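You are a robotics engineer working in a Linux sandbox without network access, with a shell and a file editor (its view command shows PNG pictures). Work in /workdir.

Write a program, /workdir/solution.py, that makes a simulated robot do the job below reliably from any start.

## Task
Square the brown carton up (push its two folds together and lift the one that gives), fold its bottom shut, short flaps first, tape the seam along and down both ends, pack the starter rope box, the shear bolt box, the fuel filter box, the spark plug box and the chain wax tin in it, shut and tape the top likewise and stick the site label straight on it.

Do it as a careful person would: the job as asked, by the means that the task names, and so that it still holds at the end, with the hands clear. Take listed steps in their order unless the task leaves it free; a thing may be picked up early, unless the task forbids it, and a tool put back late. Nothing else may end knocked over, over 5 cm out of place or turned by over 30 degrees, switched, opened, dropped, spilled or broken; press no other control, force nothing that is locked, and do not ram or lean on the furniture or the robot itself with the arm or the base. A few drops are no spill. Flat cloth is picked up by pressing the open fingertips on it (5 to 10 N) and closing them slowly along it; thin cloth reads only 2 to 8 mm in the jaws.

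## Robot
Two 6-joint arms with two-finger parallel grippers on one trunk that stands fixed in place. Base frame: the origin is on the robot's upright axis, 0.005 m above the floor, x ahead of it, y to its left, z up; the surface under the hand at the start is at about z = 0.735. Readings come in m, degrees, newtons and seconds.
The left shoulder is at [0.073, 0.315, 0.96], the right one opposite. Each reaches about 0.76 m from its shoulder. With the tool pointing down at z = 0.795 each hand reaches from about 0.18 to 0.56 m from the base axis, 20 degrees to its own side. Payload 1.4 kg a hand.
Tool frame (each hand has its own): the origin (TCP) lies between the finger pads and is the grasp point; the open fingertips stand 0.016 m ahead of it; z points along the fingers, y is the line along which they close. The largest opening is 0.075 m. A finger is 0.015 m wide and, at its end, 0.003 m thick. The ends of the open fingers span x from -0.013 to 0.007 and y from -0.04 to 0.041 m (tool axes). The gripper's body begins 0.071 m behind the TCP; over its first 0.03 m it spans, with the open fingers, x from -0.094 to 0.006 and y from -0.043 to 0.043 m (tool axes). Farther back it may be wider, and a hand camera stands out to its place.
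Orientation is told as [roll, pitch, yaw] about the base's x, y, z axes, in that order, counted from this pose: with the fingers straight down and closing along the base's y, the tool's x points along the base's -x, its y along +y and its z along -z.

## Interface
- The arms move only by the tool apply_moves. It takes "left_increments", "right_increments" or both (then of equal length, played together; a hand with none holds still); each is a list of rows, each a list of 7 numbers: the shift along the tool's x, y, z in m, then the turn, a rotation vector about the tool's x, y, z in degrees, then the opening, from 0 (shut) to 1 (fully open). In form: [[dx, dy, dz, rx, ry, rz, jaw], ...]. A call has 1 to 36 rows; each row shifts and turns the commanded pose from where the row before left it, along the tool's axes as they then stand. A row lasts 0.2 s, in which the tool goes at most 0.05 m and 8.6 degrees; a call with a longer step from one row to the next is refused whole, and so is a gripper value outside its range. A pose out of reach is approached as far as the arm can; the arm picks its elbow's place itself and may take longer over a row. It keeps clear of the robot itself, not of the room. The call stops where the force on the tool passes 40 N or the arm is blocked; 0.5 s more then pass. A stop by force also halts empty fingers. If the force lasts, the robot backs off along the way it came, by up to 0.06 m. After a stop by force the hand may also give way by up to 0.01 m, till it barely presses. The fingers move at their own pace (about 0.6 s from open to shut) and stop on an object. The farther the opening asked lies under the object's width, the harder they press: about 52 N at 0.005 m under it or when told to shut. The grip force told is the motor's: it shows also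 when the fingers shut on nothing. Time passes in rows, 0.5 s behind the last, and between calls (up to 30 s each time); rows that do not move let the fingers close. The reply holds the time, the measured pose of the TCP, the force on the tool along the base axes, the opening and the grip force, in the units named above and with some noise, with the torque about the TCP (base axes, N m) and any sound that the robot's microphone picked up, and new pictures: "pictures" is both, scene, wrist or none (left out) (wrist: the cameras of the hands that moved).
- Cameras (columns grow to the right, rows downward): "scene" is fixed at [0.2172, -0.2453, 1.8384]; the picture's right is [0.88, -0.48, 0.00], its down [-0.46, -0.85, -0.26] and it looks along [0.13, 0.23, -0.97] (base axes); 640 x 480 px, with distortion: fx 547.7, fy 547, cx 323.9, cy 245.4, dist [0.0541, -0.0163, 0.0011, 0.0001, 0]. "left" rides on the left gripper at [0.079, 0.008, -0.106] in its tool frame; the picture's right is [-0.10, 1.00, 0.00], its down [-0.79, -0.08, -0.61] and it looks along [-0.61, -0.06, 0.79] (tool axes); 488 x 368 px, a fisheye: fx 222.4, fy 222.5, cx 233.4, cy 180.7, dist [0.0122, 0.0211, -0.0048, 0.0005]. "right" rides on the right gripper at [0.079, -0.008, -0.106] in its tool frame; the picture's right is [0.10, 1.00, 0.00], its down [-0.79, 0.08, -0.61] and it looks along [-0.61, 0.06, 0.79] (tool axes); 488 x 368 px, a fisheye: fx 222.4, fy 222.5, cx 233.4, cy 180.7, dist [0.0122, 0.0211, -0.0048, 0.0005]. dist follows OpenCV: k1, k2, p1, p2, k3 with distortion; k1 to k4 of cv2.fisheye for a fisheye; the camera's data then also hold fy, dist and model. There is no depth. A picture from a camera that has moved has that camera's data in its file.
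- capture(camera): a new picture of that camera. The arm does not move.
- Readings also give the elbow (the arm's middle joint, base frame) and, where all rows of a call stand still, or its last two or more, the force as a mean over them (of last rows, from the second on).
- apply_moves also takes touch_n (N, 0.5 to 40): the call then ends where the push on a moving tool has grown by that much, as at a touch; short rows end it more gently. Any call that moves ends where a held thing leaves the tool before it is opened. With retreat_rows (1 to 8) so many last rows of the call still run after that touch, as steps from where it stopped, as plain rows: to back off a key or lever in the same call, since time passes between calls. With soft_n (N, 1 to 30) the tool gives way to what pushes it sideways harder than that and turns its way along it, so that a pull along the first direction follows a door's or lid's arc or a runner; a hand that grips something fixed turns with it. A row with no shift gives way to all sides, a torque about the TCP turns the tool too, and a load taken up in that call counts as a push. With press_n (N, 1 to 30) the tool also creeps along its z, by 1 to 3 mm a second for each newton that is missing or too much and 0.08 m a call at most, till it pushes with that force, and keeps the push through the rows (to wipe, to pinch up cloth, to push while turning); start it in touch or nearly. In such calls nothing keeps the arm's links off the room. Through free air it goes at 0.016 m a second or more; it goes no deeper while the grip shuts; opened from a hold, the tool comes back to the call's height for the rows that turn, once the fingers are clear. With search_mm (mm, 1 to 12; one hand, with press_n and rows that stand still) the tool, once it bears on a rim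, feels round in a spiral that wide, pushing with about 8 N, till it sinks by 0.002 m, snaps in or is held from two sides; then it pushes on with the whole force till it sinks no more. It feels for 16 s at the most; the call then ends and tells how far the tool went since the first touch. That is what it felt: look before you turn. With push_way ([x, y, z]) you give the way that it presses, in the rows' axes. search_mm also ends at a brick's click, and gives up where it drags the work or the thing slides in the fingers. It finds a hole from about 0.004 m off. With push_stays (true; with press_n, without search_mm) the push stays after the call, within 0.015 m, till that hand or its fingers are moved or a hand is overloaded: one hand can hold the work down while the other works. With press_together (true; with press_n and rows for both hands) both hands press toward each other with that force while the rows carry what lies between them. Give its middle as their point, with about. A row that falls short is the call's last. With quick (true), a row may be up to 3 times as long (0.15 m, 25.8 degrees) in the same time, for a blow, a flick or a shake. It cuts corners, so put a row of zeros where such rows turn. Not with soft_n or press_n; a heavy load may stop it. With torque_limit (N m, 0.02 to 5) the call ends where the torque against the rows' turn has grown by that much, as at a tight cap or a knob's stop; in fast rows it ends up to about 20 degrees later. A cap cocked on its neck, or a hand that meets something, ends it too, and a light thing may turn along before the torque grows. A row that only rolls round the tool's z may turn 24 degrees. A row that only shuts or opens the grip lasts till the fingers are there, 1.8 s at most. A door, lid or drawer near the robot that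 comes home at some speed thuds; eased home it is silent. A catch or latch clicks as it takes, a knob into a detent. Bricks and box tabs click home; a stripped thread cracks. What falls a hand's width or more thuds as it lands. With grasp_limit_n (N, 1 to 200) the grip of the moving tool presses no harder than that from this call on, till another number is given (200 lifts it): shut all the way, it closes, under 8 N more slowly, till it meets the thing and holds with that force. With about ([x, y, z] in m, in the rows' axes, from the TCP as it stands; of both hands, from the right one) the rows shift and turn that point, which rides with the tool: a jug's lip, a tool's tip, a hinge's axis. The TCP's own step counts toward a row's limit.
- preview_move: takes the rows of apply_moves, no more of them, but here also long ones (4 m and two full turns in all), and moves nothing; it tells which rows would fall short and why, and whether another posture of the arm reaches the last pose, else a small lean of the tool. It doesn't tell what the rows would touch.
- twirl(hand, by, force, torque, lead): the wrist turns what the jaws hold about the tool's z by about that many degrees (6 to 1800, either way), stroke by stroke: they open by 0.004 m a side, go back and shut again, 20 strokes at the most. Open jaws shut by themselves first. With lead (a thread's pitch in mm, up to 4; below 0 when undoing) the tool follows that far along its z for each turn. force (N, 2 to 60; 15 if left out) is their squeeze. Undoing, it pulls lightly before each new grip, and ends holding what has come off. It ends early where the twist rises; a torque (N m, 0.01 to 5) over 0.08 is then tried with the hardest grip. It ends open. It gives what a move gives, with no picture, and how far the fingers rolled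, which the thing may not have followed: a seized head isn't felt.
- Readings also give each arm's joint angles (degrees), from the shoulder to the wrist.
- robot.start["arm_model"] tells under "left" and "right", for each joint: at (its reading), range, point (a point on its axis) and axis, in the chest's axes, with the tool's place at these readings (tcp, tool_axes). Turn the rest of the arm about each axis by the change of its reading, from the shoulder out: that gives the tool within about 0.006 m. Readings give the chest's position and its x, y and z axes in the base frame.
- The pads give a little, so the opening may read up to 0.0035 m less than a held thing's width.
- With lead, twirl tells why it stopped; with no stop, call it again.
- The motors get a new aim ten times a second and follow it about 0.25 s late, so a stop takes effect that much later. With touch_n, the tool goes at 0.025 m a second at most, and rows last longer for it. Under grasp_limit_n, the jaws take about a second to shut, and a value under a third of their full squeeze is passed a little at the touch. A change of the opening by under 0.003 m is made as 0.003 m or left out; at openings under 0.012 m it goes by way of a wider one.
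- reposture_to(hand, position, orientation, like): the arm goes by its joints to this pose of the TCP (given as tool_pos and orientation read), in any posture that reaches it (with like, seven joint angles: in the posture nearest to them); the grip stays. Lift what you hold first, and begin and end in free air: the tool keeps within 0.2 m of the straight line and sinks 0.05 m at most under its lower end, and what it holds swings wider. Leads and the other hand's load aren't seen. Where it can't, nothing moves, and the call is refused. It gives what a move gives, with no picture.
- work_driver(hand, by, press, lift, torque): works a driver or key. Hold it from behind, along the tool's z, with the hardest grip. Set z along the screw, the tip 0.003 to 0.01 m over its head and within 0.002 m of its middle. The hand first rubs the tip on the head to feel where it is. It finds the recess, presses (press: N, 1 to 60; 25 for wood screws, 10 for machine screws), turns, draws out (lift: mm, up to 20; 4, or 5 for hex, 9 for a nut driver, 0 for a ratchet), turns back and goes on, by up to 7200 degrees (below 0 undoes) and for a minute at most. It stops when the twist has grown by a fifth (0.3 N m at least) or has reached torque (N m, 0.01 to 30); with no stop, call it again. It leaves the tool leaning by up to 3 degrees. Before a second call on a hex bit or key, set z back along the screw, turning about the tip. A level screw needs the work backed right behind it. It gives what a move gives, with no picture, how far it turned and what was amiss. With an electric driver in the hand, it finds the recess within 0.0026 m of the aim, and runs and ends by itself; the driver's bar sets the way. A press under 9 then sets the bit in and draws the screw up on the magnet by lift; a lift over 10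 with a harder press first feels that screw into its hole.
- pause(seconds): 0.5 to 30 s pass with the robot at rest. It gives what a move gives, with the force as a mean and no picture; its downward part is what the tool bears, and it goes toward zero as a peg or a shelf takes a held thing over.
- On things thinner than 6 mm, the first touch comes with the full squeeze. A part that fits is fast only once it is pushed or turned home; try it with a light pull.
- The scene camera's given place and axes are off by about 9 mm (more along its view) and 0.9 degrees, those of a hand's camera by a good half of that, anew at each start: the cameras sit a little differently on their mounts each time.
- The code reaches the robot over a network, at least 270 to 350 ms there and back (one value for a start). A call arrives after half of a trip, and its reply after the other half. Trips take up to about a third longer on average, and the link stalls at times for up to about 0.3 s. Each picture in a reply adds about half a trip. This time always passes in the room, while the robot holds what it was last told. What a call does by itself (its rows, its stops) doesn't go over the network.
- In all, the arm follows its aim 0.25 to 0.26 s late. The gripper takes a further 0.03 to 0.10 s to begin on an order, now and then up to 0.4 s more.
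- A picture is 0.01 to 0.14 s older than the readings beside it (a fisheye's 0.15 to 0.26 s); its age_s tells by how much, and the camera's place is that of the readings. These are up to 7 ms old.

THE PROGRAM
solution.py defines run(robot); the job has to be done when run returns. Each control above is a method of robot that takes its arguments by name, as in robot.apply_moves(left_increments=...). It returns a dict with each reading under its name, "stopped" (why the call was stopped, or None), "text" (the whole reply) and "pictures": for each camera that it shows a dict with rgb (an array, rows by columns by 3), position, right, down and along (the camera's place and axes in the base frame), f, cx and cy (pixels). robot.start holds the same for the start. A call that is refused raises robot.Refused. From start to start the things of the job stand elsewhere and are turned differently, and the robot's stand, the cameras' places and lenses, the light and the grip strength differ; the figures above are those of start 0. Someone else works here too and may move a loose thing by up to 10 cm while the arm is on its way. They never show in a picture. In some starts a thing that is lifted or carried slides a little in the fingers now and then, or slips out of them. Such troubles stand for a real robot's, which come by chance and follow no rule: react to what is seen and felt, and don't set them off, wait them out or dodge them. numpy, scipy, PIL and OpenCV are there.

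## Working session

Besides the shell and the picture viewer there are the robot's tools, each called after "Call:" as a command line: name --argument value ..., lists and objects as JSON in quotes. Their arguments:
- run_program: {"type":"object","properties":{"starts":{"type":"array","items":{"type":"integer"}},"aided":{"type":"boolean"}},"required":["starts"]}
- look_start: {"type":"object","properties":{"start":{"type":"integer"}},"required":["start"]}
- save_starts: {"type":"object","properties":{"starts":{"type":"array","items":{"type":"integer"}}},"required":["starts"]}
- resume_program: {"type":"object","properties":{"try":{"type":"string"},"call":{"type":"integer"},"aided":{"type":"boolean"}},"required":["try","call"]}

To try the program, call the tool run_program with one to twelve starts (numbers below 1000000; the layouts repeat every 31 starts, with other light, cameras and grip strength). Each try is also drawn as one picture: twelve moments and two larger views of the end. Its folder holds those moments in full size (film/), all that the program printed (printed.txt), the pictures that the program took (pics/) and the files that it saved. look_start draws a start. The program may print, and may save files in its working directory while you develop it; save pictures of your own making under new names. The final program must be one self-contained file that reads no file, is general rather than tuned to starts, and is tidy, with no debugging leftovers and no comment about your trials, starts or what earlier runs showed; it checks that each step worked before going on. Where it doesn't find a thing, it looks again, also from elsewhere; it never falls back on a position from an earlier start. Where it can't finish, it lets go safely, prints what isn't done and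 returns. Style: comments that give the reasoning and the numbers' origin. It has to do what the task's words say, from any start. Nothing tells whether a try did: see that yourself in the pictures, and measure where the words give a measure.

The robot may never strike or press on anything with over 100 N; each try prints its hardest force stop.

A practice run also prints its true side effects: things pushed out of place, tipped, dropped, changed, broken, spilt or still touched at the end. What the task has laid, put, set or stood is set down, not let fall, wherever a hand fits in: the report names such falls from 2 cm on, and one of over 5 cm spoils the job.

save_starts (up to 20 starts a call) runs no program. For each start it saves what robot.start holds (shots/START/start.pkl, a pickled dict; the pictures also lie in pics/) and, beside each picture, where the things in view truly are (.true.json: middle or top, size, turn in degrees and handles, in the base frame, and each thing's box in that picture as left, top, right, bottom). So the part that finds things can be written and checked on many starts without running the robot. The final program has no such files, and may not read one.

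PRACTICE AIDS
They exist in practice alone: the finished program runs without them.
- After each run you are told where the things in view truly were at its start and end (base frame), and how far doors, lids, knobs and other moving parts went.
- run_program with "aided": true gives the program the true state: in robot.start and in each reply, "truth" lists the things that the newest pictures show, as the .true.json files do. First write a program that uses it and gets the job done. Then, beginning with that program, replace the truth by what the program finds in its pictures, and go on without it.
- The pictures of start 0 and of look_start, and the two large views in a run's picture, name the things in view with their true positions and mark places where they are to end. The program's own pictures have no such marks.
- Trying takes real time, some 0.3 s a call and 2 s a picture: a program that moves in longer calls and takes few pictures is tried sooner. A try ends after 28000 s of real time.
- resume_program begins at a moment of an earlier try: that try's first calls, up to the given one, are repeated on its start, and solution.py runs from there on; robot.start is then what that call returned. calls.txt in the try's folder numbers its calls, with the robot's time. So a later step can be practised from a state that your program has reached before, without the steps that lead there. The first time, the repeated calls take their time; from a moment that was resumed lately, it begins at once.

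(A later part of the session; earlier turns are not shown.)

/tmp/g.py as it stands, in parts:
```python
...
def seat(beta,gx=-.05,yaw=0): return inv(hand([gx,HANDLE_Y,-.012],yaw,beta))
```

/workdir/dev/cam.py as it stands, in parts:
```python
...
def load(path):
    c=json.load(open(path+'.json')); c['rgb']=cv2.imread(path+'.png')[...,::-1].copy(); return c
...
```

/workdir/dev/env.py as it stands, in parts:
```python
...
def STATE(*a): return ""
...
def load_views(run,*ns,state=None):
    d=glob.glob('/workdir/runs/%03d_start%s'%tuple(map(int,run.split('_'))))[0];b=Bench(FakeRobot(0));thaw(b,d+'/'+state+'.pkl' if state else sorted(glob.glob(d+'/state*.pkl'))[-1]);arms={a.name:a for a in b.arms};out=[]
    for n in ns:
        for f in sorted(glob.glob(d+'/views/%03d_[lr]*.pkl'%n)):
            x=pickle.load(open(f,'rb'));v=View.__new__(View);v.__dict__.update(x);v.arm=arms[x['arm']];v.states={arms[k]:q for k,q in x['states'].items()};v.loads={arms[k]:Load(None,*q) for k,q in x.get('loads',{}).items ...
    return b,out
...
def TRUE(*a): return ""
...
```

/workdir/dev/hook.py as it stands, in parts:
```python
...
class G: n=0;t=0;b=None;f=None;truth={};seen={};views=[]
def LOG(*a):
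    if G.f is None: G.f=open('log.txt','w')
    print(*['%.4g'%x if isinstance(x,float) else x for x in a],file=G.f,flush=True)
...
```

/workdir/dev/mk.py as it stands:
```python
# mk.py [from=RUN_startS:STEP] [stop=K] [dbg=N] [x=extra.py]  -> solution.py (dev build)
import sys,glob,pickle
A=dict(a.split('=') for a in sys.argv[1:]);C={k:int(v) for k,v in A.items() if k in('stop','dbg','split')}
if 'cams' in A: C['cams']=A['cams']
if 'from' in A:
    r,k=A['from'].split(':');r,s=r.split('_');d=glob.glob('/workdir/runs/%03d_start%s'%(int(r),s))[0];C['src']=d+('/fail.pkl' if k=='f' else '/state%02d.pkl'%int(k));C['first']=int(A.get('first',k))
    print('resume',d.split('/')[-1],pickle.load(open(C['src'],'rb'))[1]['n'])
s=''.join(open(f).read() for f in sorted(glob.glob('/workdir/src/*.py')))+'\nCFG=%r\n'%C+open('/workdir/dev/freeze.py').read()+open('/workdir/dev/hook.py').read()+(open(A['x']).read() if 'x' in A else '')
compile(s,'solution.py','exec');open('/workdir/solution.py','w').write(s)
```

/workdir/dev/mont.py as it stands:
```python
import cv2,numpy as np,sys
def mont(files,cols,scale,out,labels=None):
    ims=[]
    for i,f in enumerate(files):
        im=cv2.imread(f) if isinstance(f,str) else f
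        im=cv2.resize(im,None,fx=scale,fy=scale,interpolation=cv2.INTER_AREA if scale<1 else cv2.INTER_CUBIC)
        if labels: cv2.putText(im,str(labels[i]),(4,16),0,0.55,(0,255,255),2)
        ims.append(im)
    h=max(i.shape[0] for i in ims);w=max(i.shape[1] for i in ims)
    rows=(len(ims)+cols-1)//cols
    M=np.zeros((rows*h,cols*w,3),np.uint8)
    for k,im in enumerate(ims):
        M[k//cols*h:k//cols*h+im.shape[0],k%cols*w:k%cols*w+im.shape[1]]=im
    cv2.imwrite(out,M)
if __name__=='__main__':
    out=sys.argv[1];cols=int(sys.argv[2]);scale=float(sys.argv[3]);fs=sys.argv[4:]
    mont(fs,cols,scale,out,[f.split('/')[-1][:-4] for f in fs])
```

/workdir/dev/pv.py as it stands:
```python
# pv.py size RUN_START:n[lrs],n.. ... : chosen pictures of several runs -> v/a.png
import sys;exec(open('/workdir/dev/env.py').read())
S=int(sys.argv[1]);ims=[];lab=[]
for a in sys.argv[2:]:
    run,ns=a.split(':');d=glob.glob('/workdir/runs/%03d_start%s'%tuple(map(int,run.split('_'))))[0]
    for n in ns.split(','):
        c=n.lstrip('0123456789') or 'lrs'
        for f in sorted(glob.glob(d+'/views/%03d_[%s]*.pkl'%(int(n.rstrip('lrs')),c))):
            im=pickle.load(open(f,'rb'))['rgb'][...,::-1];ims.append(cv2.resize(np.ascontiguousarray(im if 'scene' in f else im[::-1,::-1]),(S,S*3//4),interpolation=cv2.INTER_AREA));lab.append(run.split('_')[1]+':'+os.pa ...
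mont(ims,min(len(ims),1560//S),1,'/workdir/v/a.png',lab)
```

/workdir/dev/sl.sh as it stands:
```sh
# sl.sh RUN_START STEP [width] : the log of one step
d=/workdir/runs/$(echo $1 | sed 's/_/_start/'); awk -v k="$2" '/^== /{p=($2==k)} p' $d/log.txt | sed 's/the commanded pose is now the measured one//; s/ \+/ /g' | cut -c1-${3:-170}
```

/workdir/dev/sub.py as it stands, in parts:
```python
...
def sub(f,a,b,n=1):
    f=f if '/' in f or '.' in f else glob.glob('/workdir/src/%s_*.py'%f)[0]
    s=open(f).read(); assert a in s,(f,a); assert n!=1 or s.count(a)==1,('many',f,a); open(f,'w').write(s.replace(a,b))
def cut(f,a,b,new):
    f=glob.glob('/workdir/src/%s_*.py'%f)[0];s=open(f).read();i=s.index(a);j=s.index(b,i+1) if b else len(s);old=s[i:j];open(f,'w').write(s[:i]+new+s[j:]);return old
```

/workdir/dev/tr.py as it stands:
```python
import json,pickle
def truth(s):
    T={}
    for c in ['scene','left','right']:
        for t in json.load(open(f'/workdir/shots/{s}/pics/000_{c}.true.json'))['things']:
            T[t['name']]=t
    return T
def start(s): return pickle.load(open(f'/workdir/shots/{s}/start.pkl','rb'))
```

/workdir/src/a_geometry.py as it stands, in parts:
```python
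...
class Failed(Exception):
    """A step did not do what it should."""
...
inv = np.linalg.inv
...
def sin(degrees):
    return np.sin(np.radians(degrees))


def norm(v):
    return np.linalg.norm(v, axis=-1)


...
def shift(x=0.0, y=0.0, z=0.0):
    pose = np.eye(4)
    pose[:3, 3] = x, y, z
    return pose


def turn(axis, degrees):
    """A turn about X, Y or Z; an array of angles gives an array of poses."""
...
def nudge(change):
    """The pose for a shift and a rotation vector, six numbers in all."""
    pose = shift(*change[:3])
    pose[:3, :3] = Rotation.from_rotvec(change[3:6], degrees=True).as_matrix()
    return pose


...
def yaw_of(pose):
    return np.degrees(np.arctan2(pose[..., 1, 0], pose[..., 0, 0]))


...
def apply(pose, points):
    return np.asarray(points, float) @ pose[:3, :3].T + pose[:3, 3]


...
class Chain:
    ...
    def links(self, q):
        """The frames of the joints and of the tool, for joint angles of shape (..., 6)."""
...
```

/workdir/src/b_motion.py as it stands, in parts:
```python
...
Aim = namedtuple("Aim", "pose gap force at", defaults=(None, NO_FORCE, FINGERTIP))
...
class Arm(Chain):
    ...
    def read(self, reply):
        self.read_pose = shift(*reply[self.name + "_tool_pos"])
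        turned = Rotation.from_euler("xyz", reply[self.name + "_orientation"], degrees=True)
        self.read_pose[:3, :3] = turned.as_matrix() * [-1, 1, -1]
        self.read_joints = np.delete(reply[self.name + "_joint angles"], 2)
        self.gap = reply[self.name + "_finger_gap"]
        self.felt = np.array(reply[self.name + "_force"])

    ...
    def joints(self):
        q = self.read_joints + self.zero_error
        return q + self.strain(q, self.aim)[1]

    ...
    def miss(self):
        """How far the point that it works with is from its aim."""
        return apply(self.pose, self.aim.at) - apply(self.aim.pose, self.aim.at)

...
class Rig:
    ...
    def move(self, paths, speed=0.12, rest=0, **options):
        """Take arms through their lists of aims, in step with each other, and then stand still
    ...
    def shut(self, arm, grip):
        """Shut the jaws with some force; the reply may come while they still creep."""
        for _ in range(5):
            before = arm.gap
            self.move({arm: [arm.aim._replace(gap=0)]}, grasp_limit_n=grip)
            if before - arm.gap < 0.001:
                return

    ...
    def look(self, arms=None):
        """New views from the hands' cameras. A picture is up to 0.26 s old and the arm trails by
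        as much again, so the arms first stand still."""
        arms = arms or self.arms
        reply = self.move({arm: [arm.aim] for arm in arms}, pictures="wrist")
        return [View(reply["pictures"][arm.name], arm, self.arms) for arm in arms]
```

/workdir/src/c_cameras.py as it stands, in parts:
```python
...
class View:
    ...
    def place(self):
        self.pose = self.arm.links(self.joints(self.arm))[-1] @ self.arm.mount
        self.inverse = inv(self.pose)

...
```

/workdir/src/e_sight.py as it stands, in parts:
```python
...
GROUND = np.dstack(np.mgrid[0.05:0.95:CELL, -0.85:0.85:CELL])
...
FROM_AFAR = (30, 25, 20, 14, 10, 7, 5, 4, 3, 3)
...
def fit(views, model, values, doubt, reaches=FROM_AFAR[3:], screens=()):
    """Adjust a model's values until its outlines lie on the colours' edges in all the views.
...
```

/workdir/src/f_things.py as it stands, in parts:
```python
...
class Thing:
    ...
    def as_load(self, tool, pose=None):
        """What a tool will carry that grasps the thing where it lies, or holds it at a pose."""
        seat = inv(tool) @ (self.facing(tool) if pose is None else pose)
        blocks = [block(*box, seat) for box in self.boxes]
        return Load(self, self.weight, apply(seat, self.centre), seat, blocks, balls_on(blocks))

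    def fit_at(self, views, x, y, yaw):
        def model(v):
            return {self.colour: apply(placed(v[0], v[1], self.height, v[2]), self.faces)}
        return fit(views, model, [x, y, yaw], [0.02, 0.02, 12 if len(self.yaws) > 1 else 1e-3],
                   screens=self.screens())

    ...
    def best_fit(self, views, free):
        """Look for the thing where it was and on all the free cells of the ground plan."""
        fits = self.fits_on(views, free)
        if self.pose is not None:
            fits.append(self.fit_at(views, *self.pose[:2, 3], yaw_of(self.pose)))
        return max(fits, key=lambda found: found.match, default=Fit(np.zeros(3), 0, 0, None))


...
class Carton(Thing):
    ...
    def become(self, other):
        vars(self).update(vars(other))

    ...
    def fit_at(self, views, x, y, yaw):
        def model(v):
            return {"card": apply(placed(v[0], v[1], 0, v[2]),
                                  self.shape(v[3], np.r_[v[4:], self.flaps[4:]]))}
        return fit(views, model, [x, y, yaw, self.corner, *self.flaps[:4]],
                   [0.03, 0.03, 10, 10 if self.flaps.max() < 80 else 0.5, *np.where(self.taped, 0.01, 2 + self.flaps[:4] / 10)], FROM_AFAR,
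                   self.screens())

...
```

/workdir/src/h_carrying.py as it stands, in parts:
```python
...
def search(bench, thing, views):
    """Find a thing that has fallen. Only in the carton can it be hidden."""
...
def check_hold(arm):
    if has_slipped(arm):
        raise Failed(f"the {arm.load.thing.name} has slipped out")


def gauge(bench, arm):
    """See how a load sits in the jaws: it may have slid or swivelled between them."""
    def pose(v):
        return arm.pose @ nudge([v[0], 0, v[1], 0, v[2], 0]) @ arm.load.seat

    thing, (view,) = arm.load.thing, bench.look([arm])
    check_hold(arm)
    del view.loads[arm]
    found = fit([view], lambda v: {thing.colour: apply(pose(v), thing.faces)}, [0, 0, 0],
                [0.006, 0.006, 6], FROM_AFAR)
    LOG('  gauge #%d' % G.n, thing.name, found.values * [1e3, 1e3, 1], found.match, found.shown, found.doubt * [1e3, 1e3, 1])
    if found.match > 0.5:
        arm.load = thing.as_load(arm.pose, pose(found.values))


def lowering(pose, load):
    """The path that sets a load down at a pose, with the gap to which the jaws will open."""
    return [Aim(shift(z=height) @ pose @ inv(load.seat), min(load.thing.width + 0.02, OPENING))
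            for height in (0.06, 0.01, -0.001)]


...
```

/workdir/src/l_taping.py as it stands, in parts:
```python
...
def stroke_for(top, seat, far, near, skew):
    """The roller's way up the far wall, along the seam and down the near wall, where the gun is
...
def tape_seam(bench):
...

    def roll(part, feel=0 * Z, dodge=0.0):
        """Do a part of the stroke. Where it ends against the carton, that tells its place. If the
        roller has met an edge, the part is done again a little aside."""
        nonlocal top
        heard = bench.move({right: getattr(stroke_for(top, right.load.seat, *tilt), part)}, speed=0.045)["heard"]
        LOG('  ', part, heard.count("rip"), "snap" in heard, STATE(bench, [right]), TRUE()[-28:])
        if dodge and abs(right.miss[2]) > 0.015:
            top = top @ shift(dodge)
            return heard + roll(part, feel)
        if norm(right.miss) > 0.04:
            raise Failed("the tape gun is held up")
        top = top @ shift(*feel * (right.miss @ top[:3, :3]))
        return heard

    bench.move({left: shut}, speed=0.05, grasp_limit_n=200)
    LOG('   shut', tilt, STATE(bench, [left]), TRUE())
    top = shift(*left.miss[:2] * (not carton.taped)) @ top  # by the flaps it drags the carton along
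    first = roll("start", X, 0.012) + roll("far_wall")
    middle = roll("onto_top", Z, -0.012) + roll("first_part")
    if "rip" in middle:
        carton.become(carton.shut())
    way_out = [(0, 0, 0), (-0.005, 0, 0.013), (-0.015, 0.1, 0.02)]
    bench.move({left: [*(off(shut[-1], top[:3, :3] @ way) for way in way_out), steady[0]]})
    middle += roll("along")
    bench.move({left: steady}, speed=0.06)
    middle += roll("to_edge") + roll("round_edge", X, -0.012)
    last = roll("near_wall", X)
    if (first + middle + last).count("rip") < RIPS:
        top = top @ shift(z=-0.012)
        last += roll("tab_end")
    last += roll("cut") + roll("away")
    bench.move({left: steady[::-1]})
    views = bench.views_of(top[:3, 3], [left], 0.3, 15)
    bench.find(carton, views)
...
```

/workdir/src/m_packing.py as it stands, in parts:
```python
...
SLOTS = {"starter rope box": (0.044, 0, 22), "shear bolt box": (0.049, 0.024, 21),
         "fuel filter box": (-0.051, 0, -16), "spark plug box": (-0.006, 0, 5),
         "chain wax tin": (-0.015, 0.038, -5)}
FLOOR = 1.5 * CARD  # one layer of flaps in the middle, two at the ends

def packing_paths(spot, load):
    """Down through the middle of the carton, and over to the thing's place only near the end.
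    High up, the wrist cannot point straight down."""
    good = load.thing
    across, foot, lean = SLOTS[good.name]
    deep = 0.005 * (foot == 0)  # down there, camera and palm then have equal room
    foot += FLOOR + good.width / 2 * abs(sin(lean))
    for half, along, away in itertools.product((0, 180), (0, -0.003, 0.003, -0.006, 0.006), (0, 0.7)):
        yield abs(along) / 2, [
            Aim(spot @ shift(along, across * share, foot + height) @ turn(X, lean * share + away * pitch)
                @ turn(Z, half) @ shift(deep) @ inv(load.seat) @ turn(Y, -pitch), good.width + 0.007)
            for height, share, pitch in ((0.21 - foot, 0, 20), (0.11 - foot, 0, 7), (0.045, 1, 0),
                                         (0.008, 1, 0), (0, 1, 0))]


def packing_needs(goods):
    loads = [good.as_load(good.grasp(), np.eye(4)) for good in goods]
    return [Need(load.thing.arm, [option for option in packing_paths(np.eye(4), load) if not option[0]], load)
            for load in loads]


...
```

View /workdir/v/a.png

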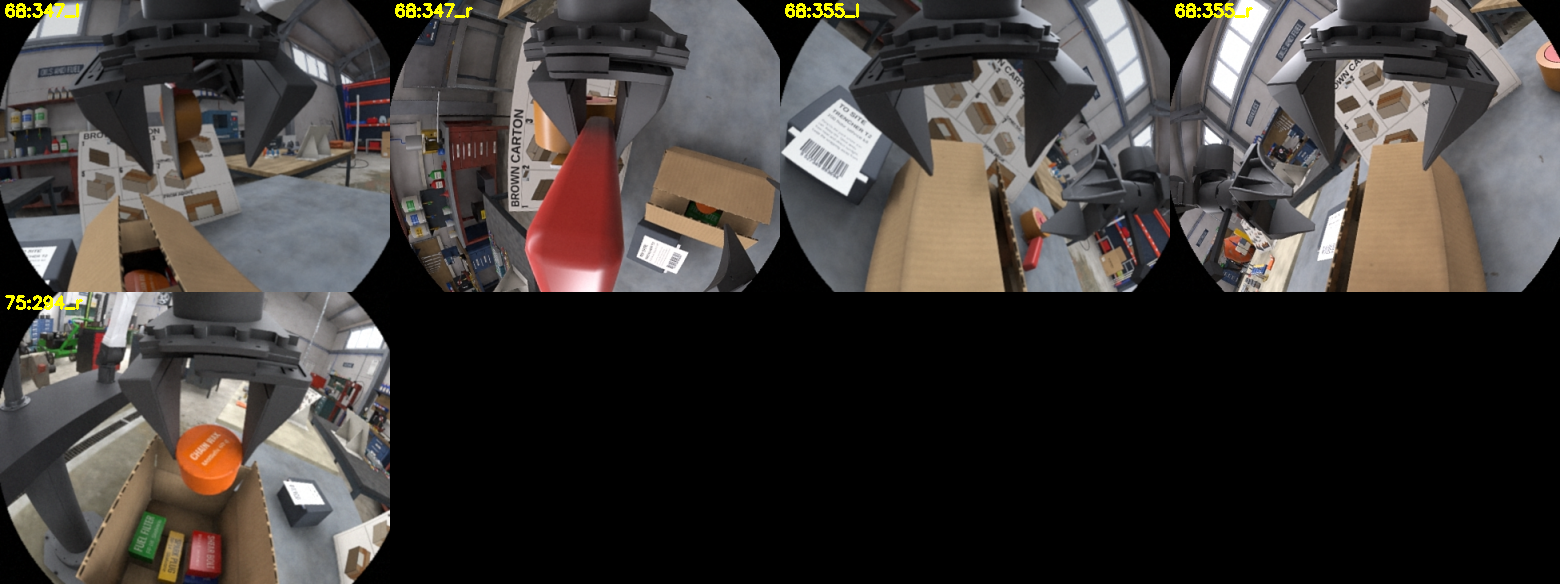

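```bash
cd /workdir && sh dev/sl.sh 137_75 10 170; sh dev/sl.sh 137_75 9 170 | tail -4; cat src/k_flaps.py
```

```text
== 10 pack the fuel filter box #217 t=714 cpu=79
 spot [0.48 0.075] -102 0.008 
 fit #220 carton [0.479 0.023] [83 89 0 3 2 6] m0.88 927 d[0 0 0] lw=92 rbf=90 brown=[0.562, 0.013] -97
 > astride #221 t=723 |l e[-2 0 0] 0d F[1 0 2] g39 |r e[-1 -2 -1] 1d F[ 0 -1 1] g37 bbf=90 lw=92 brown=[0.562, 0.013] -97
 > pinched #223 t=727 |l e[ 0 0 -3] 0d F[0 0 1] g3 |r e[-1 -2 -1] 1d F[-1 -2 1] g37 bbf=90 lw=92 brown=[0.561, 0.013] -97
 fit #225 carton [0.473 0.072] [77 89 1 4 2 5] m0.89 698 d[-6 0 0] lw=92 rbf=90 brown=[0.554, 0.052] -103
 spot [0.473 0.072] -102 0.008 here
 park spark plug box
 fit #227 spark plug box [0.6 0.294] [-35] m0.71 412 d[-1 0 0] 
 take spark plug box |l e[-1 -1 -1] 1d F[ 2 -1 3] g25
 down |l e[ 2 -1 1] 0d F[1 0 1] g25
 fit #235 spark plug box [0.501 0.342] [41] m1.00 408 d[2 3 0] 
 regrasp fuel filter box
 fit #237 fuel filter box [0.721 0.265] [164] m1.00 293 d[-2 0 1] 
 take fuel filter box |l e[ 0 -1 -3] 0d F[0 0 1] g39
 down |l e[ 1 -1 1] 0d F[0 0 0] g39
 fit #245 fuel filter box [0.656 0.386] [-22] m1.00 294 d[ 2 -1 4] 
 fit #247 fuel filter box [0.657 0.387] [-22] m0.87 341 d[1 1 0] 
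 take fuel filter box |l e[ 1 0 -6] 0d F[-1 0 1] g38
 fit #254 carton [0.472 0.071] [78 89 0 4 4 6] m0.76 768 d[ 0 -1 0] lw=92 rbf=90 brown=[0.554, 0.052] -103
 gauge #255 fuel filter box [-1.592 2.44 -0.805] 1 133.3 [1.232 3.654 5.367]
 down |l e[10 3 15] 3d F[0 1 5] g38
 down again |l e[ 5 -2 15] 2d F[-5 2 4] g38
 down again |l e[ 6 -1 14] 1d F[-1 1 5] g38
rope[ 6 44 16] y-1 t3; bolt[-3 40 43] y-2 t3; filter[-19 -47 24] y-2 t3; 0.0
 fit #213 carton [0.479 0.023] [82 89 0 3 1 7] m0.91 623 d[-1 0 0] bbf=90 lw=92 brown=[0.562, 0.013] -97
 gauge #214 shear bolt box [ 0.124 0.853 -0.129] 0.8846 185.4 [1.573 2.153 4.342]
 down |l e[-5 2 -3] 2d F[ 2 -1 1] g47
rope[ 5 44 16] y-1 t3; bolt[-3 40 43] y-2 t3; 0.7446218


# ---------------------------------------------------------------- folding the flaps

WAY_BACK = 6  # so many of a path's last aims let the flap rise again
HALF_FOLDED = 48  # where a flap comes to rest that has been pushed level


def hinge_of(top, flap, arm):
    """The frame in the hinge of a flap that is on an arm's side; odd ones are short."""
    return top @ (shift(0, arm.side * LONG / 2, -CARD) if flap % 2 else shift(y=arm.side * SHORT / 2))


def fold_stages(flap):
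    """The flap's angle, the push (a crease takes about 1.8 N m a metre), and how far the fingertip
    is out and up from where it pushes."""
    push = 4.5 if flap % 2 else 7
    return [(0, 0, 0.012, 0.06), (0, 0, 0.012, 0), (0, 0, 0, 0), (4, push / 2, 0, 0),
            *((angle, push, 0, 0) for angle in range(15, 91, 15)), (91, 1.3 * push, 0, 0),
            (75, push / 3, 0, 0), (60, 0, 0, 0), (45, 0, 0, 0), (35, 0, 0.004, 0), (25, 0, 0.012, 0),
            (15, 0, 0.012, 0.06)]


def folding_paths(top, flap, arm):
    for pitch, lean in itertools.product((15, 28, 3), (30, 40)):
        yield abs(pitch - 15) / 1e4 + (lean - 30) / 3000, [
            astride(hinge_of(top, flap, arm), arm, apply(turn(X, angle), [0, CARD + out, 0.056]) + up * Z,
                    (push * cos(angle), push * sin(max(angle, 20))), pitch, lean, 0.036)
            for angle, push, out, up in fold_stages(flap)]


def backing_paths(top, flap, arm, folded):
    """The other hand takes the push: low on its own flap, or on the wall once that flap is folded."""
    height, rise, gap, leans = (-0.014, 1, OPENING, (48, 57)) if folded else (0.02, 1.5, 0.05, (20, 28))
    for pitch, lean in itertools.product((15, 28, 3), leans):
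        yield abs(pitch - 15) / 1e4 + (lean - leans[0]) / 3000, [
            astride(hinge_of(top, flap, arm), arm, np.array([0, CARD + out, height + rise * up]),
                    (push * cos(angle), 0), pitch, lean, gap) for angle, push, out, up in fold_stages(flap)]


def overfolding_paths(top, arm):
    """Bent right down into the carton, the short flaps spring back to level. The fingers are shut
    and have their straight side toward the hinge."""
    for yaw in (90, 82, 74):
        def at(angle, force, out=0.0):
            pitch = np.interp(angle, [61, 90, 140, 155], [46, 36, 23, 16])
            flap = hinge_of(top, 1, arm) @ turn(X, arm.side * angle)
            tip = apply(flap, [0, arm.side * (CARD + out + 0.0075 * abs(cos(pitch + angle))), 0.054])
            return Aim(hand(tip, yaw_of(top) - arm.side * yaw, pitch), 0, -arm.side * force * flap[:3, 1])
        yield (90 - yaw) / 3000, [
            at(35, 0, 0.06), at(42, 0), at(55, 2), *(at(angle, 4.5) for angle in (70, 85, 100, 120, 140, 155)),
            at(140, 1), at(120, 0), at(100, 0), at(75, 0), at(50, 0, 0.03), at(35, 0, 0.06)]


def flap_needs(bench, height, short):
    """The left flap goes first."""
    top = placed(0, 0, height, 90 * short)
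    return [Need(arm, list(paths)) for arm in bench.arms for paths in
            [folding_paths(top, short, arm), backing_paths(top, short, arm, arm is bench.left),
             overfolding_paths(top, arm)][:2 + short]]


def push_flaps(bench, paths_for, flaps, angle):
    """Follow paths after which some flaps should rest at an angle. Held down for some seconds, a
    crease springs back less. Returns views of the carton."""
    carton = bench.carton
    paths = bench.reach_for_carton(paths_for, "fold the flaps")
    bench.move({arm: path[:-WAY_BACK] for arm, path in paths.items()}, speed=0.055, rest=25)
    LOG('  folded', STATE(bench), TRUE())
    short_by = max(arm.miss[2] for arm in paths)
    bench.move({arm: path[-WAY_BACK:] for arm, path in paths.items()}, speed=0.06)
    if short_by > 0.025:
        raise Failed("a flap did not give")
    carton.flaps[flaps] = angle
    views = bench.views_of(carton.body[:3, 3], bench.arms)
    bench.find(carton, views)
    return views


def fold_flaps(bench):
    """Push the flaps on both sides level, one after the other: pushed at once, only the weaker of
    them would give. Returns their numbers."""
    carton = bench.carton
    flaps = [(round(yaw_of(inv(carton.pose) @ ahead(carton.pose)) / 90) + 1 + arm.side) % 4 for arm in bench.arms]
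    for worker, flap in zip(bench.arms, flaps):
        def paths_for(arm):
            top = ahead(carton.top)
            return (folding_paths(top, flap, arm) if arm is worker else
                    backing_paths(top, flap, arm, carton.flaps[flap ^ 2] > HALF_FOLDED / 2))
        if carton.flaps[flap] < HALF_FOLDED - 12:
            views = push_flaps(bench, paths_for, flap, HALF_FOLDED)
            unfolded = carton.at(carton.pose)
            unfolded.flaps[flap] = 0
            stands = coloured(views, "card", *(apply(carton.pose, each.faces) for each in (unfolded, carton)))
            LOG('  stands', stands)
            if stands > 0.3:
                carton.become(unfolded)
                raise Failed("a flap still stands")
    return flaps
```

```bash
cd /workdir && cat > /tmp/t3.py <<'E'
exec(open('/workdir/dev/env.py').read())
import re
for d in sorted(glob.glob('/workdir/runs/13[37]_start*')):
    run='%d_%s'%(int(d[14:17]),d.split('start')[1]);L=open(d+'/log.txt').read();out=[]
    for m in re.finditer(r'gauge #(\d+) (\w+ \w+) (?:box|tin).*\n((?: *down.*\n)+)',L):
        x=pickle.load(open(glob.glob(d+'/views/%03d_[lr]*'%int(m.group(1)))[0],'rb'));seat=x['loads'][x['arm']][2]
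        out.append('%s p%d %s'%(m.group(2).split()[1][:4],np.degrees(np.arcsin(seat[0,2])).round(),','.join(e.split()[-1] for e in re.findall(r'e\[(.*?)\]',m.group(3)))))
    print(run,'; '.join(out[:6]))
E
python3 /tmp/t3.py;python3 dev/pv.py 390 137_75:254,255,260
```

```text
133_43 rope p2 1; bolt p-1 -2; filt p-1 1; plug p2 5; wax p-1 0
133_44 rope p2 4; bolt p-1 -2
133_45 rope p-1 3; bolt p2 -3; filt p-1 11; plug p2 22,18,6; wax p0 -1
133_47 rope p2 3; bolt p-1 -2; filt p-1 11; plug p-5 19,28,6; wax p-1 2
133_48 rope p2 3; bolt p0 -1; filt p-1 5; plug p2 3; wax p-1 1
133_53 rope p2 8; bolt p-1 3; filt p-1 6; plug p2 3; wax p-1 -2
133_54 rope p2 2; bolt p-1 0; filt p-1 4; plug p2 5; wax p-1 1
133_58 rope p2 1; bolt p-1 -2; filt p-1 13; plug p2 22,4; wax p0 0
133_59 rope p5 4; bolt p2 1; filt p0 2; plug p2 3; wax p-1 -1
133_60 rope p2 3; bolt p-1 1; filt p-1 13; plug p2 34,20,4; wax p-1 0
133_61 rope p2 4; bolt p0 1; filt p-1 4; plug p2 3; wax p0 0
133_73 rope p-1 3; bolt p-1 0; filt p-1 5; plug p2 3; wax p-24 13
137_62 rope p2 1; bolt p2 0; filt p-1 5; plug p2 1; wax p0 1
137_63 rope p2 1; bolt p-1 -3; filt p-1 11; plug p-4 22,2; wax p-1 -1
137_64 rope p2 2; bolt p0 -3; filt p-1 6; plug p2 0; wax p-1 -1
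137_65 rope p2 2; bolt p2 0; filt p-5 5; plug p2 2; wax p0 0
137_66 rope p2 6; bolt p3 2; filt p-1 4; plug p2 5; wax p-1 -1
137_67 rope p2 1; bolt p-1 4; filt p0 1; plug p2 6; wax p-36 23,20,19,19
137_68 rope p2 3; bolt p-1 3; filt p2 10; plug p3 5; wax p0 -2
137_69 rope p-5 4; bolt p2 1; filt p-1 5; plug p2 2; wax p0 -2
137_70 rope p2 3; bolt p2 0; filt p-1 5; plug p2 4; wax p-1 -1
137_72 rope p2 0; bolt p2 -1; filt p0 6; plug p2 3; wax p0 -1
137_75 rope p2 4; bolt p3 -3; filt p-36 15,15,14; plug p2 8; wax p-1 32,33,33,31; wax p-1 32,34,35,33
137_76 rope p2 2; bolt p-1 -3; filt p0 12; plug p2 18,4; wax p-1 -1
```

View /workdir/v/a.png

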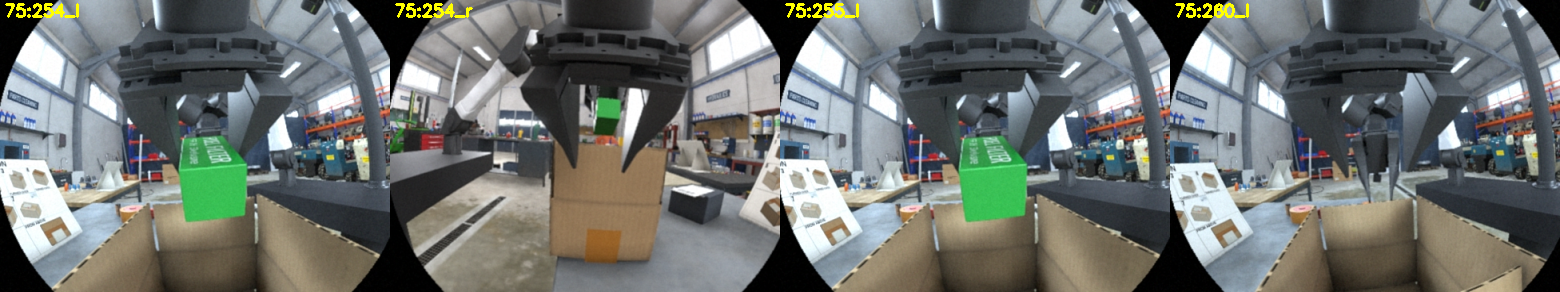

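```bash
cd /workdir && cat > /tmp/t3.py <<'E'
exec(open('/workdir/dev/env.py').read())
import re
for d in sorted(glob.glob('/workdir/runs/13[37]_start*')):
    run='%d_%s'%(int(d[14:17]),d.split('start')[1]);L=open(d+'/log.txt').read();out=[]
    for m in re.finditer(r'carton +\[(.*?)\] \[ *(-?\d+).*\n *gauge #(\d+) fuel filter box.*\n *down \|(.) (e.*?\]).*?(F.*?\]).*\n(?: *down.*\n)*(.*)\n',L):
        b,(v,)=load_views(run,int(m.group(3)),state='state05');T=v.arm.links(v.joints(v.arm))[-1]
        p=re.search(r'plug box .*\n((?: *down.*\n)+)(rope.*)',L)
        print(run,m.group(1),m.group(2),m.group(4),'cam%+d'%np.sign(T[1,0]),m.group(5),m.group(6),re.findall(r'filter(\[.*?t\d+)',m.group(7)),p and [' '.join(x.split()) for x in re.findall(r'e\[(.*?)\]',p.group(1))],p and re.findall(r'(?:rope|filter|plug)\[ *\S+ +(\S+)',p.group(2)))
E
python3 /tmp/t3.py
```

```text
133_43 0.383 0.015 109 l cam+1 e[ 0 -1  1] F[ 1 -1  1] ['[  3 -49  26] y1 t3'] ['1 -2 5'] ['41', '-53', '-7']
133_45 0.454 0.075 -102 l cam-1 e[ 9 -8 11] F[-2  1  2] ['[  7 -40  20] y-1 t3'] ['9 -4 22', '3 -1 18', '7 -3 6'] ['43', '-54', '-6']
133_47 0.45  0.024 -108 l cam-1 e[ 8 -6 11] F[-2  1  3] ['[  3 -39  22] y0 t0'] ['4 -3 19', '1 3 28', '6 -1 6'] ['40', '-53', '-3']
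133_48  0.364 -0.001 97 l cam+1 e[ 2 -4  5] F[1 0 2] ['[  5 -45  23] y1 t5'] ['1 -1 3'] ['44', '-52', '-4']
133_53 0.377 0.001 -84 l cam+1 e[ 2 -4  6] F[-1  3  3] ['[  9 -49  21] y1 t5'] ['0 0 3'] ['46', '-54', '-6']
133_54 0.379 0.025 101 l cam+1 e[ 3 -3  4] F[ 1 -1  1] ['[  3 -45  26] y0 t4'] ['3 -1 5'] ['43', '-52', '-5']
133_58 0.448 0.023 73 l cam-1 e[ 9 -5 13] F[-2  0  2] ['[ -4 -37  26] y0 t0'] ['11 -3 22', '1 2 4'] ['49', '-45', '2']
133_59 0.383 0.018 109 l cam+1 e[ 1 -1  2] F[ 1 -1  1] ['[  9 -47  25] y1 t5'] ['1 -1 3'] ['42', '-54', '-6']
133_60  0.369 -0.07  -122 l cam-1 e[ 5 -7 13] F[-2  1  2] ['[ -1 -38  27] y-2 t0'] ['6 -8 34', '11 -11 20', '-4 0 4'] ['45', '-48', '0']
133_61 0.357 0.005 -79 l cam+1 e[ 1 -2  4] F[0 1 2] ['[  6 -47  24] y0 t7'] ['2 -3 3'] ['42', '-53', '-7']
133_73 0.356 0.009 -91 l cam+1 e[ 3 -4  5] F[0 0 2] ['[  6 -44  24] y1 t6'] ['2 -1 3'] ['42', '-52', '-5']
137_62  0.341 -0.023 -91 l cam+1 e[ 4 -6  5] F[0 0 1] ['[ 11 -45  23] y-1 t4'] ['5 -3 1'] ['43', '-53', '-6']
137_63 0.449 0.026 -108 l cam-1 e[ 8 -4 11] F[ 1 -1  1] ['[ -2 -42  22] y-1 t3'] ['14 -3 22', '2 3 2'] ['48', '-47', '0']
137_64 0.415 0.043 -86 l cam+1 e[ 0 -2  6] F[-1  0  2] ['[ 10 -52  21] y0 t3'] ['-2 1 0'] ['40', '-56', '-10']
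137_65 0.359 0.012 -92 l cam+1 e[ 1 -3  5] F[1 0 2] ['[  6 -48  24] y-1 t3'] ['0 -3 2'] ['42', '-52', '-5']
137_66  0.338 -0.024 -91 l cam+1 e[ 2 -3  4] F[-1  0  1] ['[  5 -46  24] y1 t6'] ['1 0 5'] ['44', '-54', '-6']
137_67 0.395 0.03  113 l cam+1 e[ 0 -2  1] F[ 0 -1  1] ['[  4 -46  22] y0 t3'] ['3 -2 6'] ['43', '-52', '-5']
137_68  0.321 -0.055 -89 l cam+1 e[ 4 -8 10] F[-2  4  1] ['[ 15 -43  28] y3 t4'] ['3 -4 5'] ['45', '-51', '-2']
137_69 0.376 0.003 -91 l cam+1 e[ 1 -4  5] F[-2  1  1] ['[  6 -48  21] y0 t5'] ['1 -1 2'] ['42', '-53', '-7']
137_70  0.321 -0.054 -91 l cam+1 e[-1 -8  5] F[ 0 -1  2] ['[ 13 -47  15] y-1 t3'] ['1 -6 4'] ['44', '-54', '-6']
137_72  0.338 -0.023 -92 l cam+1 e[ 5 -9  6] F[-1  1  1] ['[ 13 -46  22] y-1 t3'] ['3 -5 3'] ['42', '-53', '-4']
137_75 0.472 0.071 78 l cam+1 e[10  3 15] F[0 1 5] ['[-19 -47  24] y-2 t3'] ['3 0 8'] ['46', '-51', '-4']
137_76 0.454 0.075 78 l cam-1 e[ 9 -5 12] F[-1  0  2] ['[ -1 -37  21] y-2 t0'] ['12 -4 18', '1 2 4'] ['43', '-48', '2']
```

```bash
cd /workdir && rm -rf /tmp/src_bak20 && cp -r src /tmp/src_bak20 && cat > /tmp/ed.py <<'E'
exec(open('/workdir/dev/sub.py').read())
cut('h','def gauge(','def lowering','''def gauge(bench, arm):
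    """See how a load sits in the jaws: it may have slid or swivelled between them. So near by, the
    camera's own error shows too, as a shift across the jaws."""
    def pose(v):
        return arm.pose @ nudge([*v[:3], 0, v[3], 0]) @ arm.load.seat

    thing, (view,) = arm.load.thing, bench.look([arm])
    check_hold(arm)
    del view.loads[arm]
    near, far = (fit([view], lambda v: {thing.colour: apply(pose(v), thing.faces)}, np.zeros(4),
                     [0.006, 0.003, 0.006, 6], reaches) for reaches in (FROM_AFAR[4:], FROM_AFAR))
    found = far if far.match > near.match + 0.1 else near  # far edges may be the background's
    LOG('  gauge #%d' % G.n, thing.name, found.values[[0, 2, 3]] * [1e3, 1e3, 1], found.match, found.shown, found is far)
    if found.match > 0.5:
        arm.load = thing.as_load(arm.pose, pose(found.values * [1, 0, 1, 1]))


''')
sub('f','''            fits.append(self.fit_at(views, *self.pose[:2, 3], yaw_of(self.pose)))
        return max(fits''','''            fits.append(self.fit_at(views, *self.pose[:2, 3], yaw_of(self.pose)))
        fits = [found for found in fits if free[norm(GROUND - found.values[:2]) < 0.03].any()]
        return max(fits''')
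sub('m','(-0.051, 0, -16)','(-0.051, 0, -22)')
cut('m','def packing_paths','def packing_needs','''def packing_paths(spot, load):
    """Down through the middle of the carton, and over to the thing's place only near the end.
    High up, the wrist cannot point straight down; between the flaps it must, so a thing that was
    grasped aslant lands on one end and swivels level between the pads."""
    good = load.thing
    across, foot, most = SLOTS[good.name]
    deep = 0.005 * (foot == 0)  # down there, camera and palm then have equal room
    swivel = np.clip(np.degrees(np.arcsin(-load.seat[0, 2])) - 3, 0, 33)
    for half, along, away, lean in itertools.product((0, 180), (0, -0.003, 0.003, -0.006, 0.006), (0, 0.7),
                                                     {most, np.clip(most, -16, 16)}):
        low = foot + FLOOR + good.width / 2 * abs(sin(lean))
        yield abs(along) / 2 + abs(most - lean) / 5000, [
            Aim(spot @ shift(along, across * share, height) @ turn(X, lean * share + away * pitch)
                @ turn(Z, half) @ shift(deep) @ inv(load.seat) @ turn(Y, swivel - pitch), good.width + 0.007)
            for height, share, pitch in ((0.21, 0, 20), (0.11, 0, 7), (low + 0.045, 1, 0),
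                                         (low + 0.008, 1, 0), (low, 1, 0))]


''')
sub('m','if not option[0]]','if option[0] < 0.0015]')
cut('l','    def roll(part','    bench.move({left: shut}','''    def roll(part, feel=0 * Z, dodges=(), leeway=0.015):
        """Do a part of the stroke. Where it ends against the carton, that tells its place. If it ends
        too high or low, the roller has met an edge, and the part is done again a little aside."""
        nonlocal top
        heard = bench.move({right: getattr(stroke_for(top, right.load.seat, *tilt), part)}, speed=0.045)["heard"]
        LOG('  ', part, heard.count("rip"), "snap" in heard, STATE(bench, [right]), TRUE()[-28:])
        if dodges and not -0.015 < right.miss[2] < leeway:
            top = top @ shift(dodges[0])
            return heard + roll(part, feel, dodges[1:], leeway)
        if norm(right.miss) > 0.04:
            raise Failed("the tape gun is held up")
        top = top @ shift(*feel * (right.miss @ top[:3, :3]))
        return heard

''')
sub('l','''    first = roll("start", X, 0.012) + roll("far_wall")
    middle = roll("onto_top", Z, -0.012) + roll("first_part")
    if "rip" in middle:
        carton.become(carton.shut())
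''','''    first = roll("start", X, [0.012]) + roll("far_wall")
    middle = roll("onto_top", Z, [-0.012]) + roll("first_part")
    if "rip" not in middle:
        raise Failed("the tape has not caught on the carton")
    carton.become(carton.shut())
''')
sub('l','roll("round_edge", X, -0.012)','roll("round_edge", X, [-0.012] * 2, 0.003)')
E
python3 /tmp/ed.py && cat dev/sub.py && python3 dev/mk.py from=137_64:5 stop=6 dbg=0
```

```text
import glob
def sub(f,a,b,n=1):
    f=f if '/' in f or '.' in f else glob.glob('/workdir/src/%s_*.py'%f)[0]
    s=open(f).read(); assert a in s,(f,a); assert n!=1 or s.count(a)==1,('many',f,a); open(f,'w').write(s.replace(a,b))
def cut(f,a,b,new):
    f=glob.glob('/workdir/src/%s_*.py'%f)[0];s=open(f).read();i=s.index(a);j=s.index(b,i+1) if b else len(s);old=s[i:j];open(f,'w').write(s[:i]+new+s[j:]);return old
resume 137_start64 113
```

Call:
resume_program --try "137_start64" --call 113 --aided true

```text
start 64: the program ran to its end; ended at 461 s after 27 calls; force stops 0; side effects: sp gun is still touched; picture: runs/139_start64/film.png
truly, at the start (base frame, m): starter rope box middle [0.385, 0.595, 0.749], turned 160.0 degrees; brown carton inside top [0.448, 0.205, 0.816], turned -80.0 degrees; shear bolt box middle [0.306, 0.441, 0.752], turned -8.0 degrees; fuel filter box middle [0.44, 0.369, 0.756], turned -143.0 degrees; spark plug box middle [0.3, 0.588, 0.75], turned -82.0 degrees; chain wax tin middle [0.453, -0.313, 0.755], turned 81.0 degrees; site label middle [0.558, 0.443, 0.812], turned -80.0 degrees; brown carton back bottom flap middle [0.431, 0.05, 0.748], turned to 0.0 degrees (shut 90.0, open 0.0); brown carton right bottom flap middle [0.441, 0.016, 0.742], turned to -0.0 degrees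 (shut 90.0, open 0.0); brown carton left bottom flap middle [0.403, 0.232, 0.745], turned to 0.0 degrees (shut 90.0, open 0.0); brown carton front bottom flap middle [0.405, 0.197, 0.739], turned to 0.0 degrees (shut 90.0, open 0.0); brown carton left wall middle [0.486, 0.247, 0.745], turned to 2.0 degrees (shut 90.0, open 0.0); brown carton back wall middle [0.519, 0.065, 0.748], turned to 178.0 degrees (shut 90.0, open 0.0); brown carton right wall middle [0.525, 0.03, 0.742], turned to 2.0 degrees (shut 90.0, open 0.0); label feeder middle [0.583, 0.448, 0.775], turned -80.0 degrees; brown carton left top flap middle [0.57, 0.262, 0.745], turned to 0.0 degrees (shut 90.0, open 0.0)
truly, at the end (base frame, m): brown carton middle [0.495, -0.049, 0.864], turned -176.0 degrees; starter rope box middle [0.385, 0.595, 0.749], turned 160.0 degrees; brown carton inside top [0.5, -0.125, 0.908], turned -176.0 degrees; shear bolt box middle [0.306, 0.441, 0.752], turned -8.0 degrees; fuel filter box middle [0.411, 0.492, 0.756], turned 174.0 degrees; spark plug box middle [0.3, 0.588, 0.75], turned -82.0 degrees; chain wax tin middle [0.453, -0.313, 0.755], turned 81.0 degrees; site label middle [0.558, 0.443, 0.812], turned -80.0 degrees; red tape gun middle [0.311, -0.144, 1.086], turned 3.0 degrees; brown carton front bottom flap middle [0.497, -0.087, 0.914], turned to 90.5 degrees (shut 90.0, open 0.0); brown carton right bottom flap middle [0.429, -0.129, 0.906], turned to 96.9 degrees (shut 90.0, open 0.0); brown carton right wall middle [0.392, -0.133, 0.864], turned to 92.3 degrees (shut 90.0, open 0.0); brown carton back bottom flap middle [0.509, -0.163, 0.914], turned to 90.3 degrees (shut 90.0, open 0.0); brown carton left bottom flap middle [0.577, -0.122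, 0.908], turned to 93.3 degrees (shut 90.0, open 0.0); brown carton front top flap middle [0.495, -0.05, 0.775], turned to 2.0 degrees (shut 90.0, open 0.0); brown carton left wall middle [0.615, -0.117, 0.864], turned to 92.3 degrees (shut 90.0, open 0.0)
truly, parts that move: brown carton back bottom flap turns from 90 (shut) to 0 (open) degrees: 0 at the start, 0 to 90.4 on the way, 90.3 at the end; brown carton right bottom flap turns from 90 (shut) to 0 (open) degrees: -0 at the start, -0 to 96.9 on the way, 96.9 at the end; brown carton left bottom flap turns from 90 (shut) to 0 (open) degrees: 0 at the start, 0 to 93.4 on the way, 93.3 at the end; brown carton front bottom flap turns from 90 (shut) to 0 (open) degrees: 0 at the start, 0 to 90.5 on the way, 90.5 at the end; brown carton left wall turns from 90 (shut) to 0 (open) degrees: 2 at the start, 2 to 92.3 on the way, 92.3 at the end; brown carton back wall turns from 90 (shut) to 0 (open) degrees: 178 at the start, 87.7 to 178 on the way, 87.7 at the end; brown carton right wall turns from 90 (shut) to 0 (open) degrees: 2 at the start, 2 to 92.3 on the way, 92.3 at the end; brown carton left top flap turns from 90 (shut) to 0 (open) degrees: 0 at the start, 0 to 0 on the way, -0 at the end
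```

```bash
cd /workdir && tail -18 runs/139_start64/log.txt | cut -c1-150;  python3 dev/mk.py from=137_75:10 stop=14 dbg=0
```

```text
  fit #121 carton  [ 0.504 -0.123] [-173   87   55   93   55  113] m0.72 1120 d[0 0 0] bbf=52 fbf=52 lbf=93 rbf=96 brown=[0.505, -0.045] -174
  gauge #122 tape gun [ 0.894 -0.2    1.472] 0.7692 297.2 False
   shut (18, 48, 14) |l e[-4 -2  1] 1d F[ 1 -1 22] g35 bbf=90 fbf=90 lbf=93 rbf=96 brown=[0.5, -0.046] -176
   start 1 False |r e[7 0 2] 1d F[ 7  1 -4] g21 =96 brown=[0.5, -0.046] -176
   far_wall 1 False |r e[-4 -1 -6] 1d F[ 6 -1 -1] g21 6 brown=[0.492, -0.048] -177
   onto_top 1 False |r e[ 0  2 -1] 1d F[1 0 3] g21 6 brown=[0.492, -0.048] -177
   first_part 1 False |r e[ 3 -1  0] 1d F[-7  1 -8] g21 6 brown=[0.492, -0.048] -177
   along 5 False |r e[ 2 -3  0] 1d F[1 0 6] g21 6 brown=[0.492, -0.048] -177
   to_edge 0 False |r e[ 2 -1  6] 1d F[ 2 -1 -4] g21 6 brown=[0.492, -0.048] -177
   round_edge 1 False |r e[-16  12   9] 4d F[-5 -1  0] g21 6 brown=[0.492, -0.036] -177
   round_edge 0 False |r e[-6 -1 -2] 1d F[-1 -1 -2] g21 6 brown=[0.492, -0.041] -177
   near_wall 0 False |r e[-1  4  5] 1d F[-6 -1 -2] g21 6 brown=[0.492, -0.041] -177
   tab_end 0 False |r e[0 4 6] 1d F[-5 -1 -2] g21 6 brown=[0.492, -0.041] -177
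   cut 0 True |r e[ 4 12 15] 3d F[-8 -1 -1] g21 6 brown=[0.494, -0.039] -176
   away 0 False |r e[-4 -1 -1] 1d F[ 0  0 -6] g21 6 brown=[0.494, -0.039] -176
  fit #140 carton  [ 0.493 -0.125] [-179   90   90   90   90   90] m0.94 510 d[-11  -2  -5] bbf=90 fbf=90 lbf=93 rbf=96 brown=[0.495, -0.049] -176
  seam [-11  27  44  62  75  77  79  81  80  75  75]
== END #140 t=461
resume 137_start75 217
```

Call:
resume_program --try "137_start75" --call 217 --aided true

```text
start 75: the program ran to its end; ended at 1007 s after 97 calls; force stops 0; side effects: none; picture: runs/140_start75/film.png
truly, at the start (base frame, m): brown carton middle [0.48, -0.114, 0.748], turned -84.0 degrees; starter rope box middle [0.614, 0.073, 0.759], turned 46.0 degrees; brown carton inside top [0.436, -0.118, 0.825], turned -84.0 degrees; shear bolt box middle [0.616, 0.177, 0.762], turned -107.0 degrees; fuel filter box middle [0.731, 0.265, 0.766], turned 164.0 degrees; spark plug box middle [0.484, 0.085, 0.76], turned -55.0 degrees; chain wax tin middle [0.34, -0.551, 0.764], turned -76.0 degrees; site label middle [0.742, 0.076, 0.822], turned -78.0 degrees; brown carton back bottom flap middle [0.407, -0.272, 0.757], turned to 0.0 degrees (shut 90.0, open 0.0); brown carton front bottom flap middle [0.392, -0.123, 0.748], turned to 0.0 degrees (shut 90.0, open 0.0); brown carton back wall middle [0.495, -0.263, 0.757], turned to 178.0 degrees (shut 90.0, open 0.0); brown carton left bottom flap middle [0.392, -0.088, 0.755], turned to 0.0 degrees (shut 90.0, open 0.0); brown carton left wall middle [0.477, -0.079, 0.755], turned to 2.0 degrees (shut 90.0, open 0.0); brown carton back top flap middle [0.584, -0.254, 0.757], turned to 0.0 degrees (shut 90.0, open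 0.0); brown carton front top flap middle [0.568, -0.105, 0.748], turned to 0.0 degrees (shut 90.0, open 0.0); brown carton left top flap middle [0.561, -0.07, 0.755], turned to 0.0 degrees (shut 90.0, open 0.0)
truly, at the end (base frame, m): brown carton middle [0.537, -0.117, 0.799], turned -88.0 degrees; starter rope box middle [0.506, -0.122, 0.764], turned -87.0 degrees; shear bolt box middle [0.503, -0.114, 0.791], turned -86.0 degrees; spark plug box middle [0.456, -0.124, 0.765], turned -89.0 degrees; chain wax tin middle [0.446, -0.109, 0.802], turned 55.0 degrees; site label middle [0.742, 0.076, 0.822], turned -78.0 degrees; brown carton back top flap middle [0.383, -0.116, 0.888], turned to 0.3 degrees (shut 90.0, open 0.0); brown carton left top flap middle [0.455, -0.043, 0.843], turned to 94.2 degrees (shut 90.0, open 0.0); brown carton right top flap middle [0.464, -0.19, 0.845], turned to 91.4 degrees (shut 90.0, open 0.0); brown carton left wall middle [0.456, -0.005, 0.799], turned to 92.4 degrees (shut 90.0, open 0.0); brown carton back wall middle [0.383, -0.116, 0.799], turned to 87.6 degrees (shut 90.0, open 0.0); brown carton front top flap middle [0.537, -0.117, 0.888], turned to -1.3 degrees (shut 90.0, open 0.0); brown carton right wall middle [0.463, -0.228, 0.799], turned to 92.4 degrees (shut 90.0, open 0.0); brown carton left bottom flap middle [0.455, -0.043, 0.753], turned to 90.6 degrees (shut 90.0, open 0.0); brown carton right bottom flap middle [0.464, -0.19, 0.752], turned to 89.8 degrees (shut 90.0, open 0.0); label feeder middle [0.768, 0.081, 0.784], turned -78.0 degrees
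truly, parts that move: brown carton back bottom flap turns from 90 (shut) to 0 (open) degrees: 0 at the start, -6.2 to 90.5 on the way, 90.1 at the end; brown carton front bottom flap turns from 90 (shut) to 0 (open) degrees: 0 at the start, -1.5 to 90.5 on the way, 90.2 at the end; brown carton back wall turns from 90 (shut) to 0 (open) degrees: 178 at the start, 45 to 178 on the way, 87.6 at the end; brown carton left bottom flap turns from 90 (shut) to 0 (open) degrees: 0 at the start, 0 to 157.5 on the way, 90.6 at the end; brown carton left wall turns from 90 (shut) to 0 (open) degrees: 2 at the start, 2 to 135 on the way, 92.4 at the end; brown carton back top flap turns from 90 (shut) to 0 (open) degrees: 0 at the start, -1 to 1.2 on the way, 0.3 at the end; brown carton front top flap turns from 90 (shut) to 0 (open) degrees: 0 at the start, -1.3 to 3.2 on the way, -1.3 at the end; brown carton left top flap turns from 90 (shut) to 0 (open) degrees: 0 at the start, 0 to 158 on the way, 94.2 at the end
```

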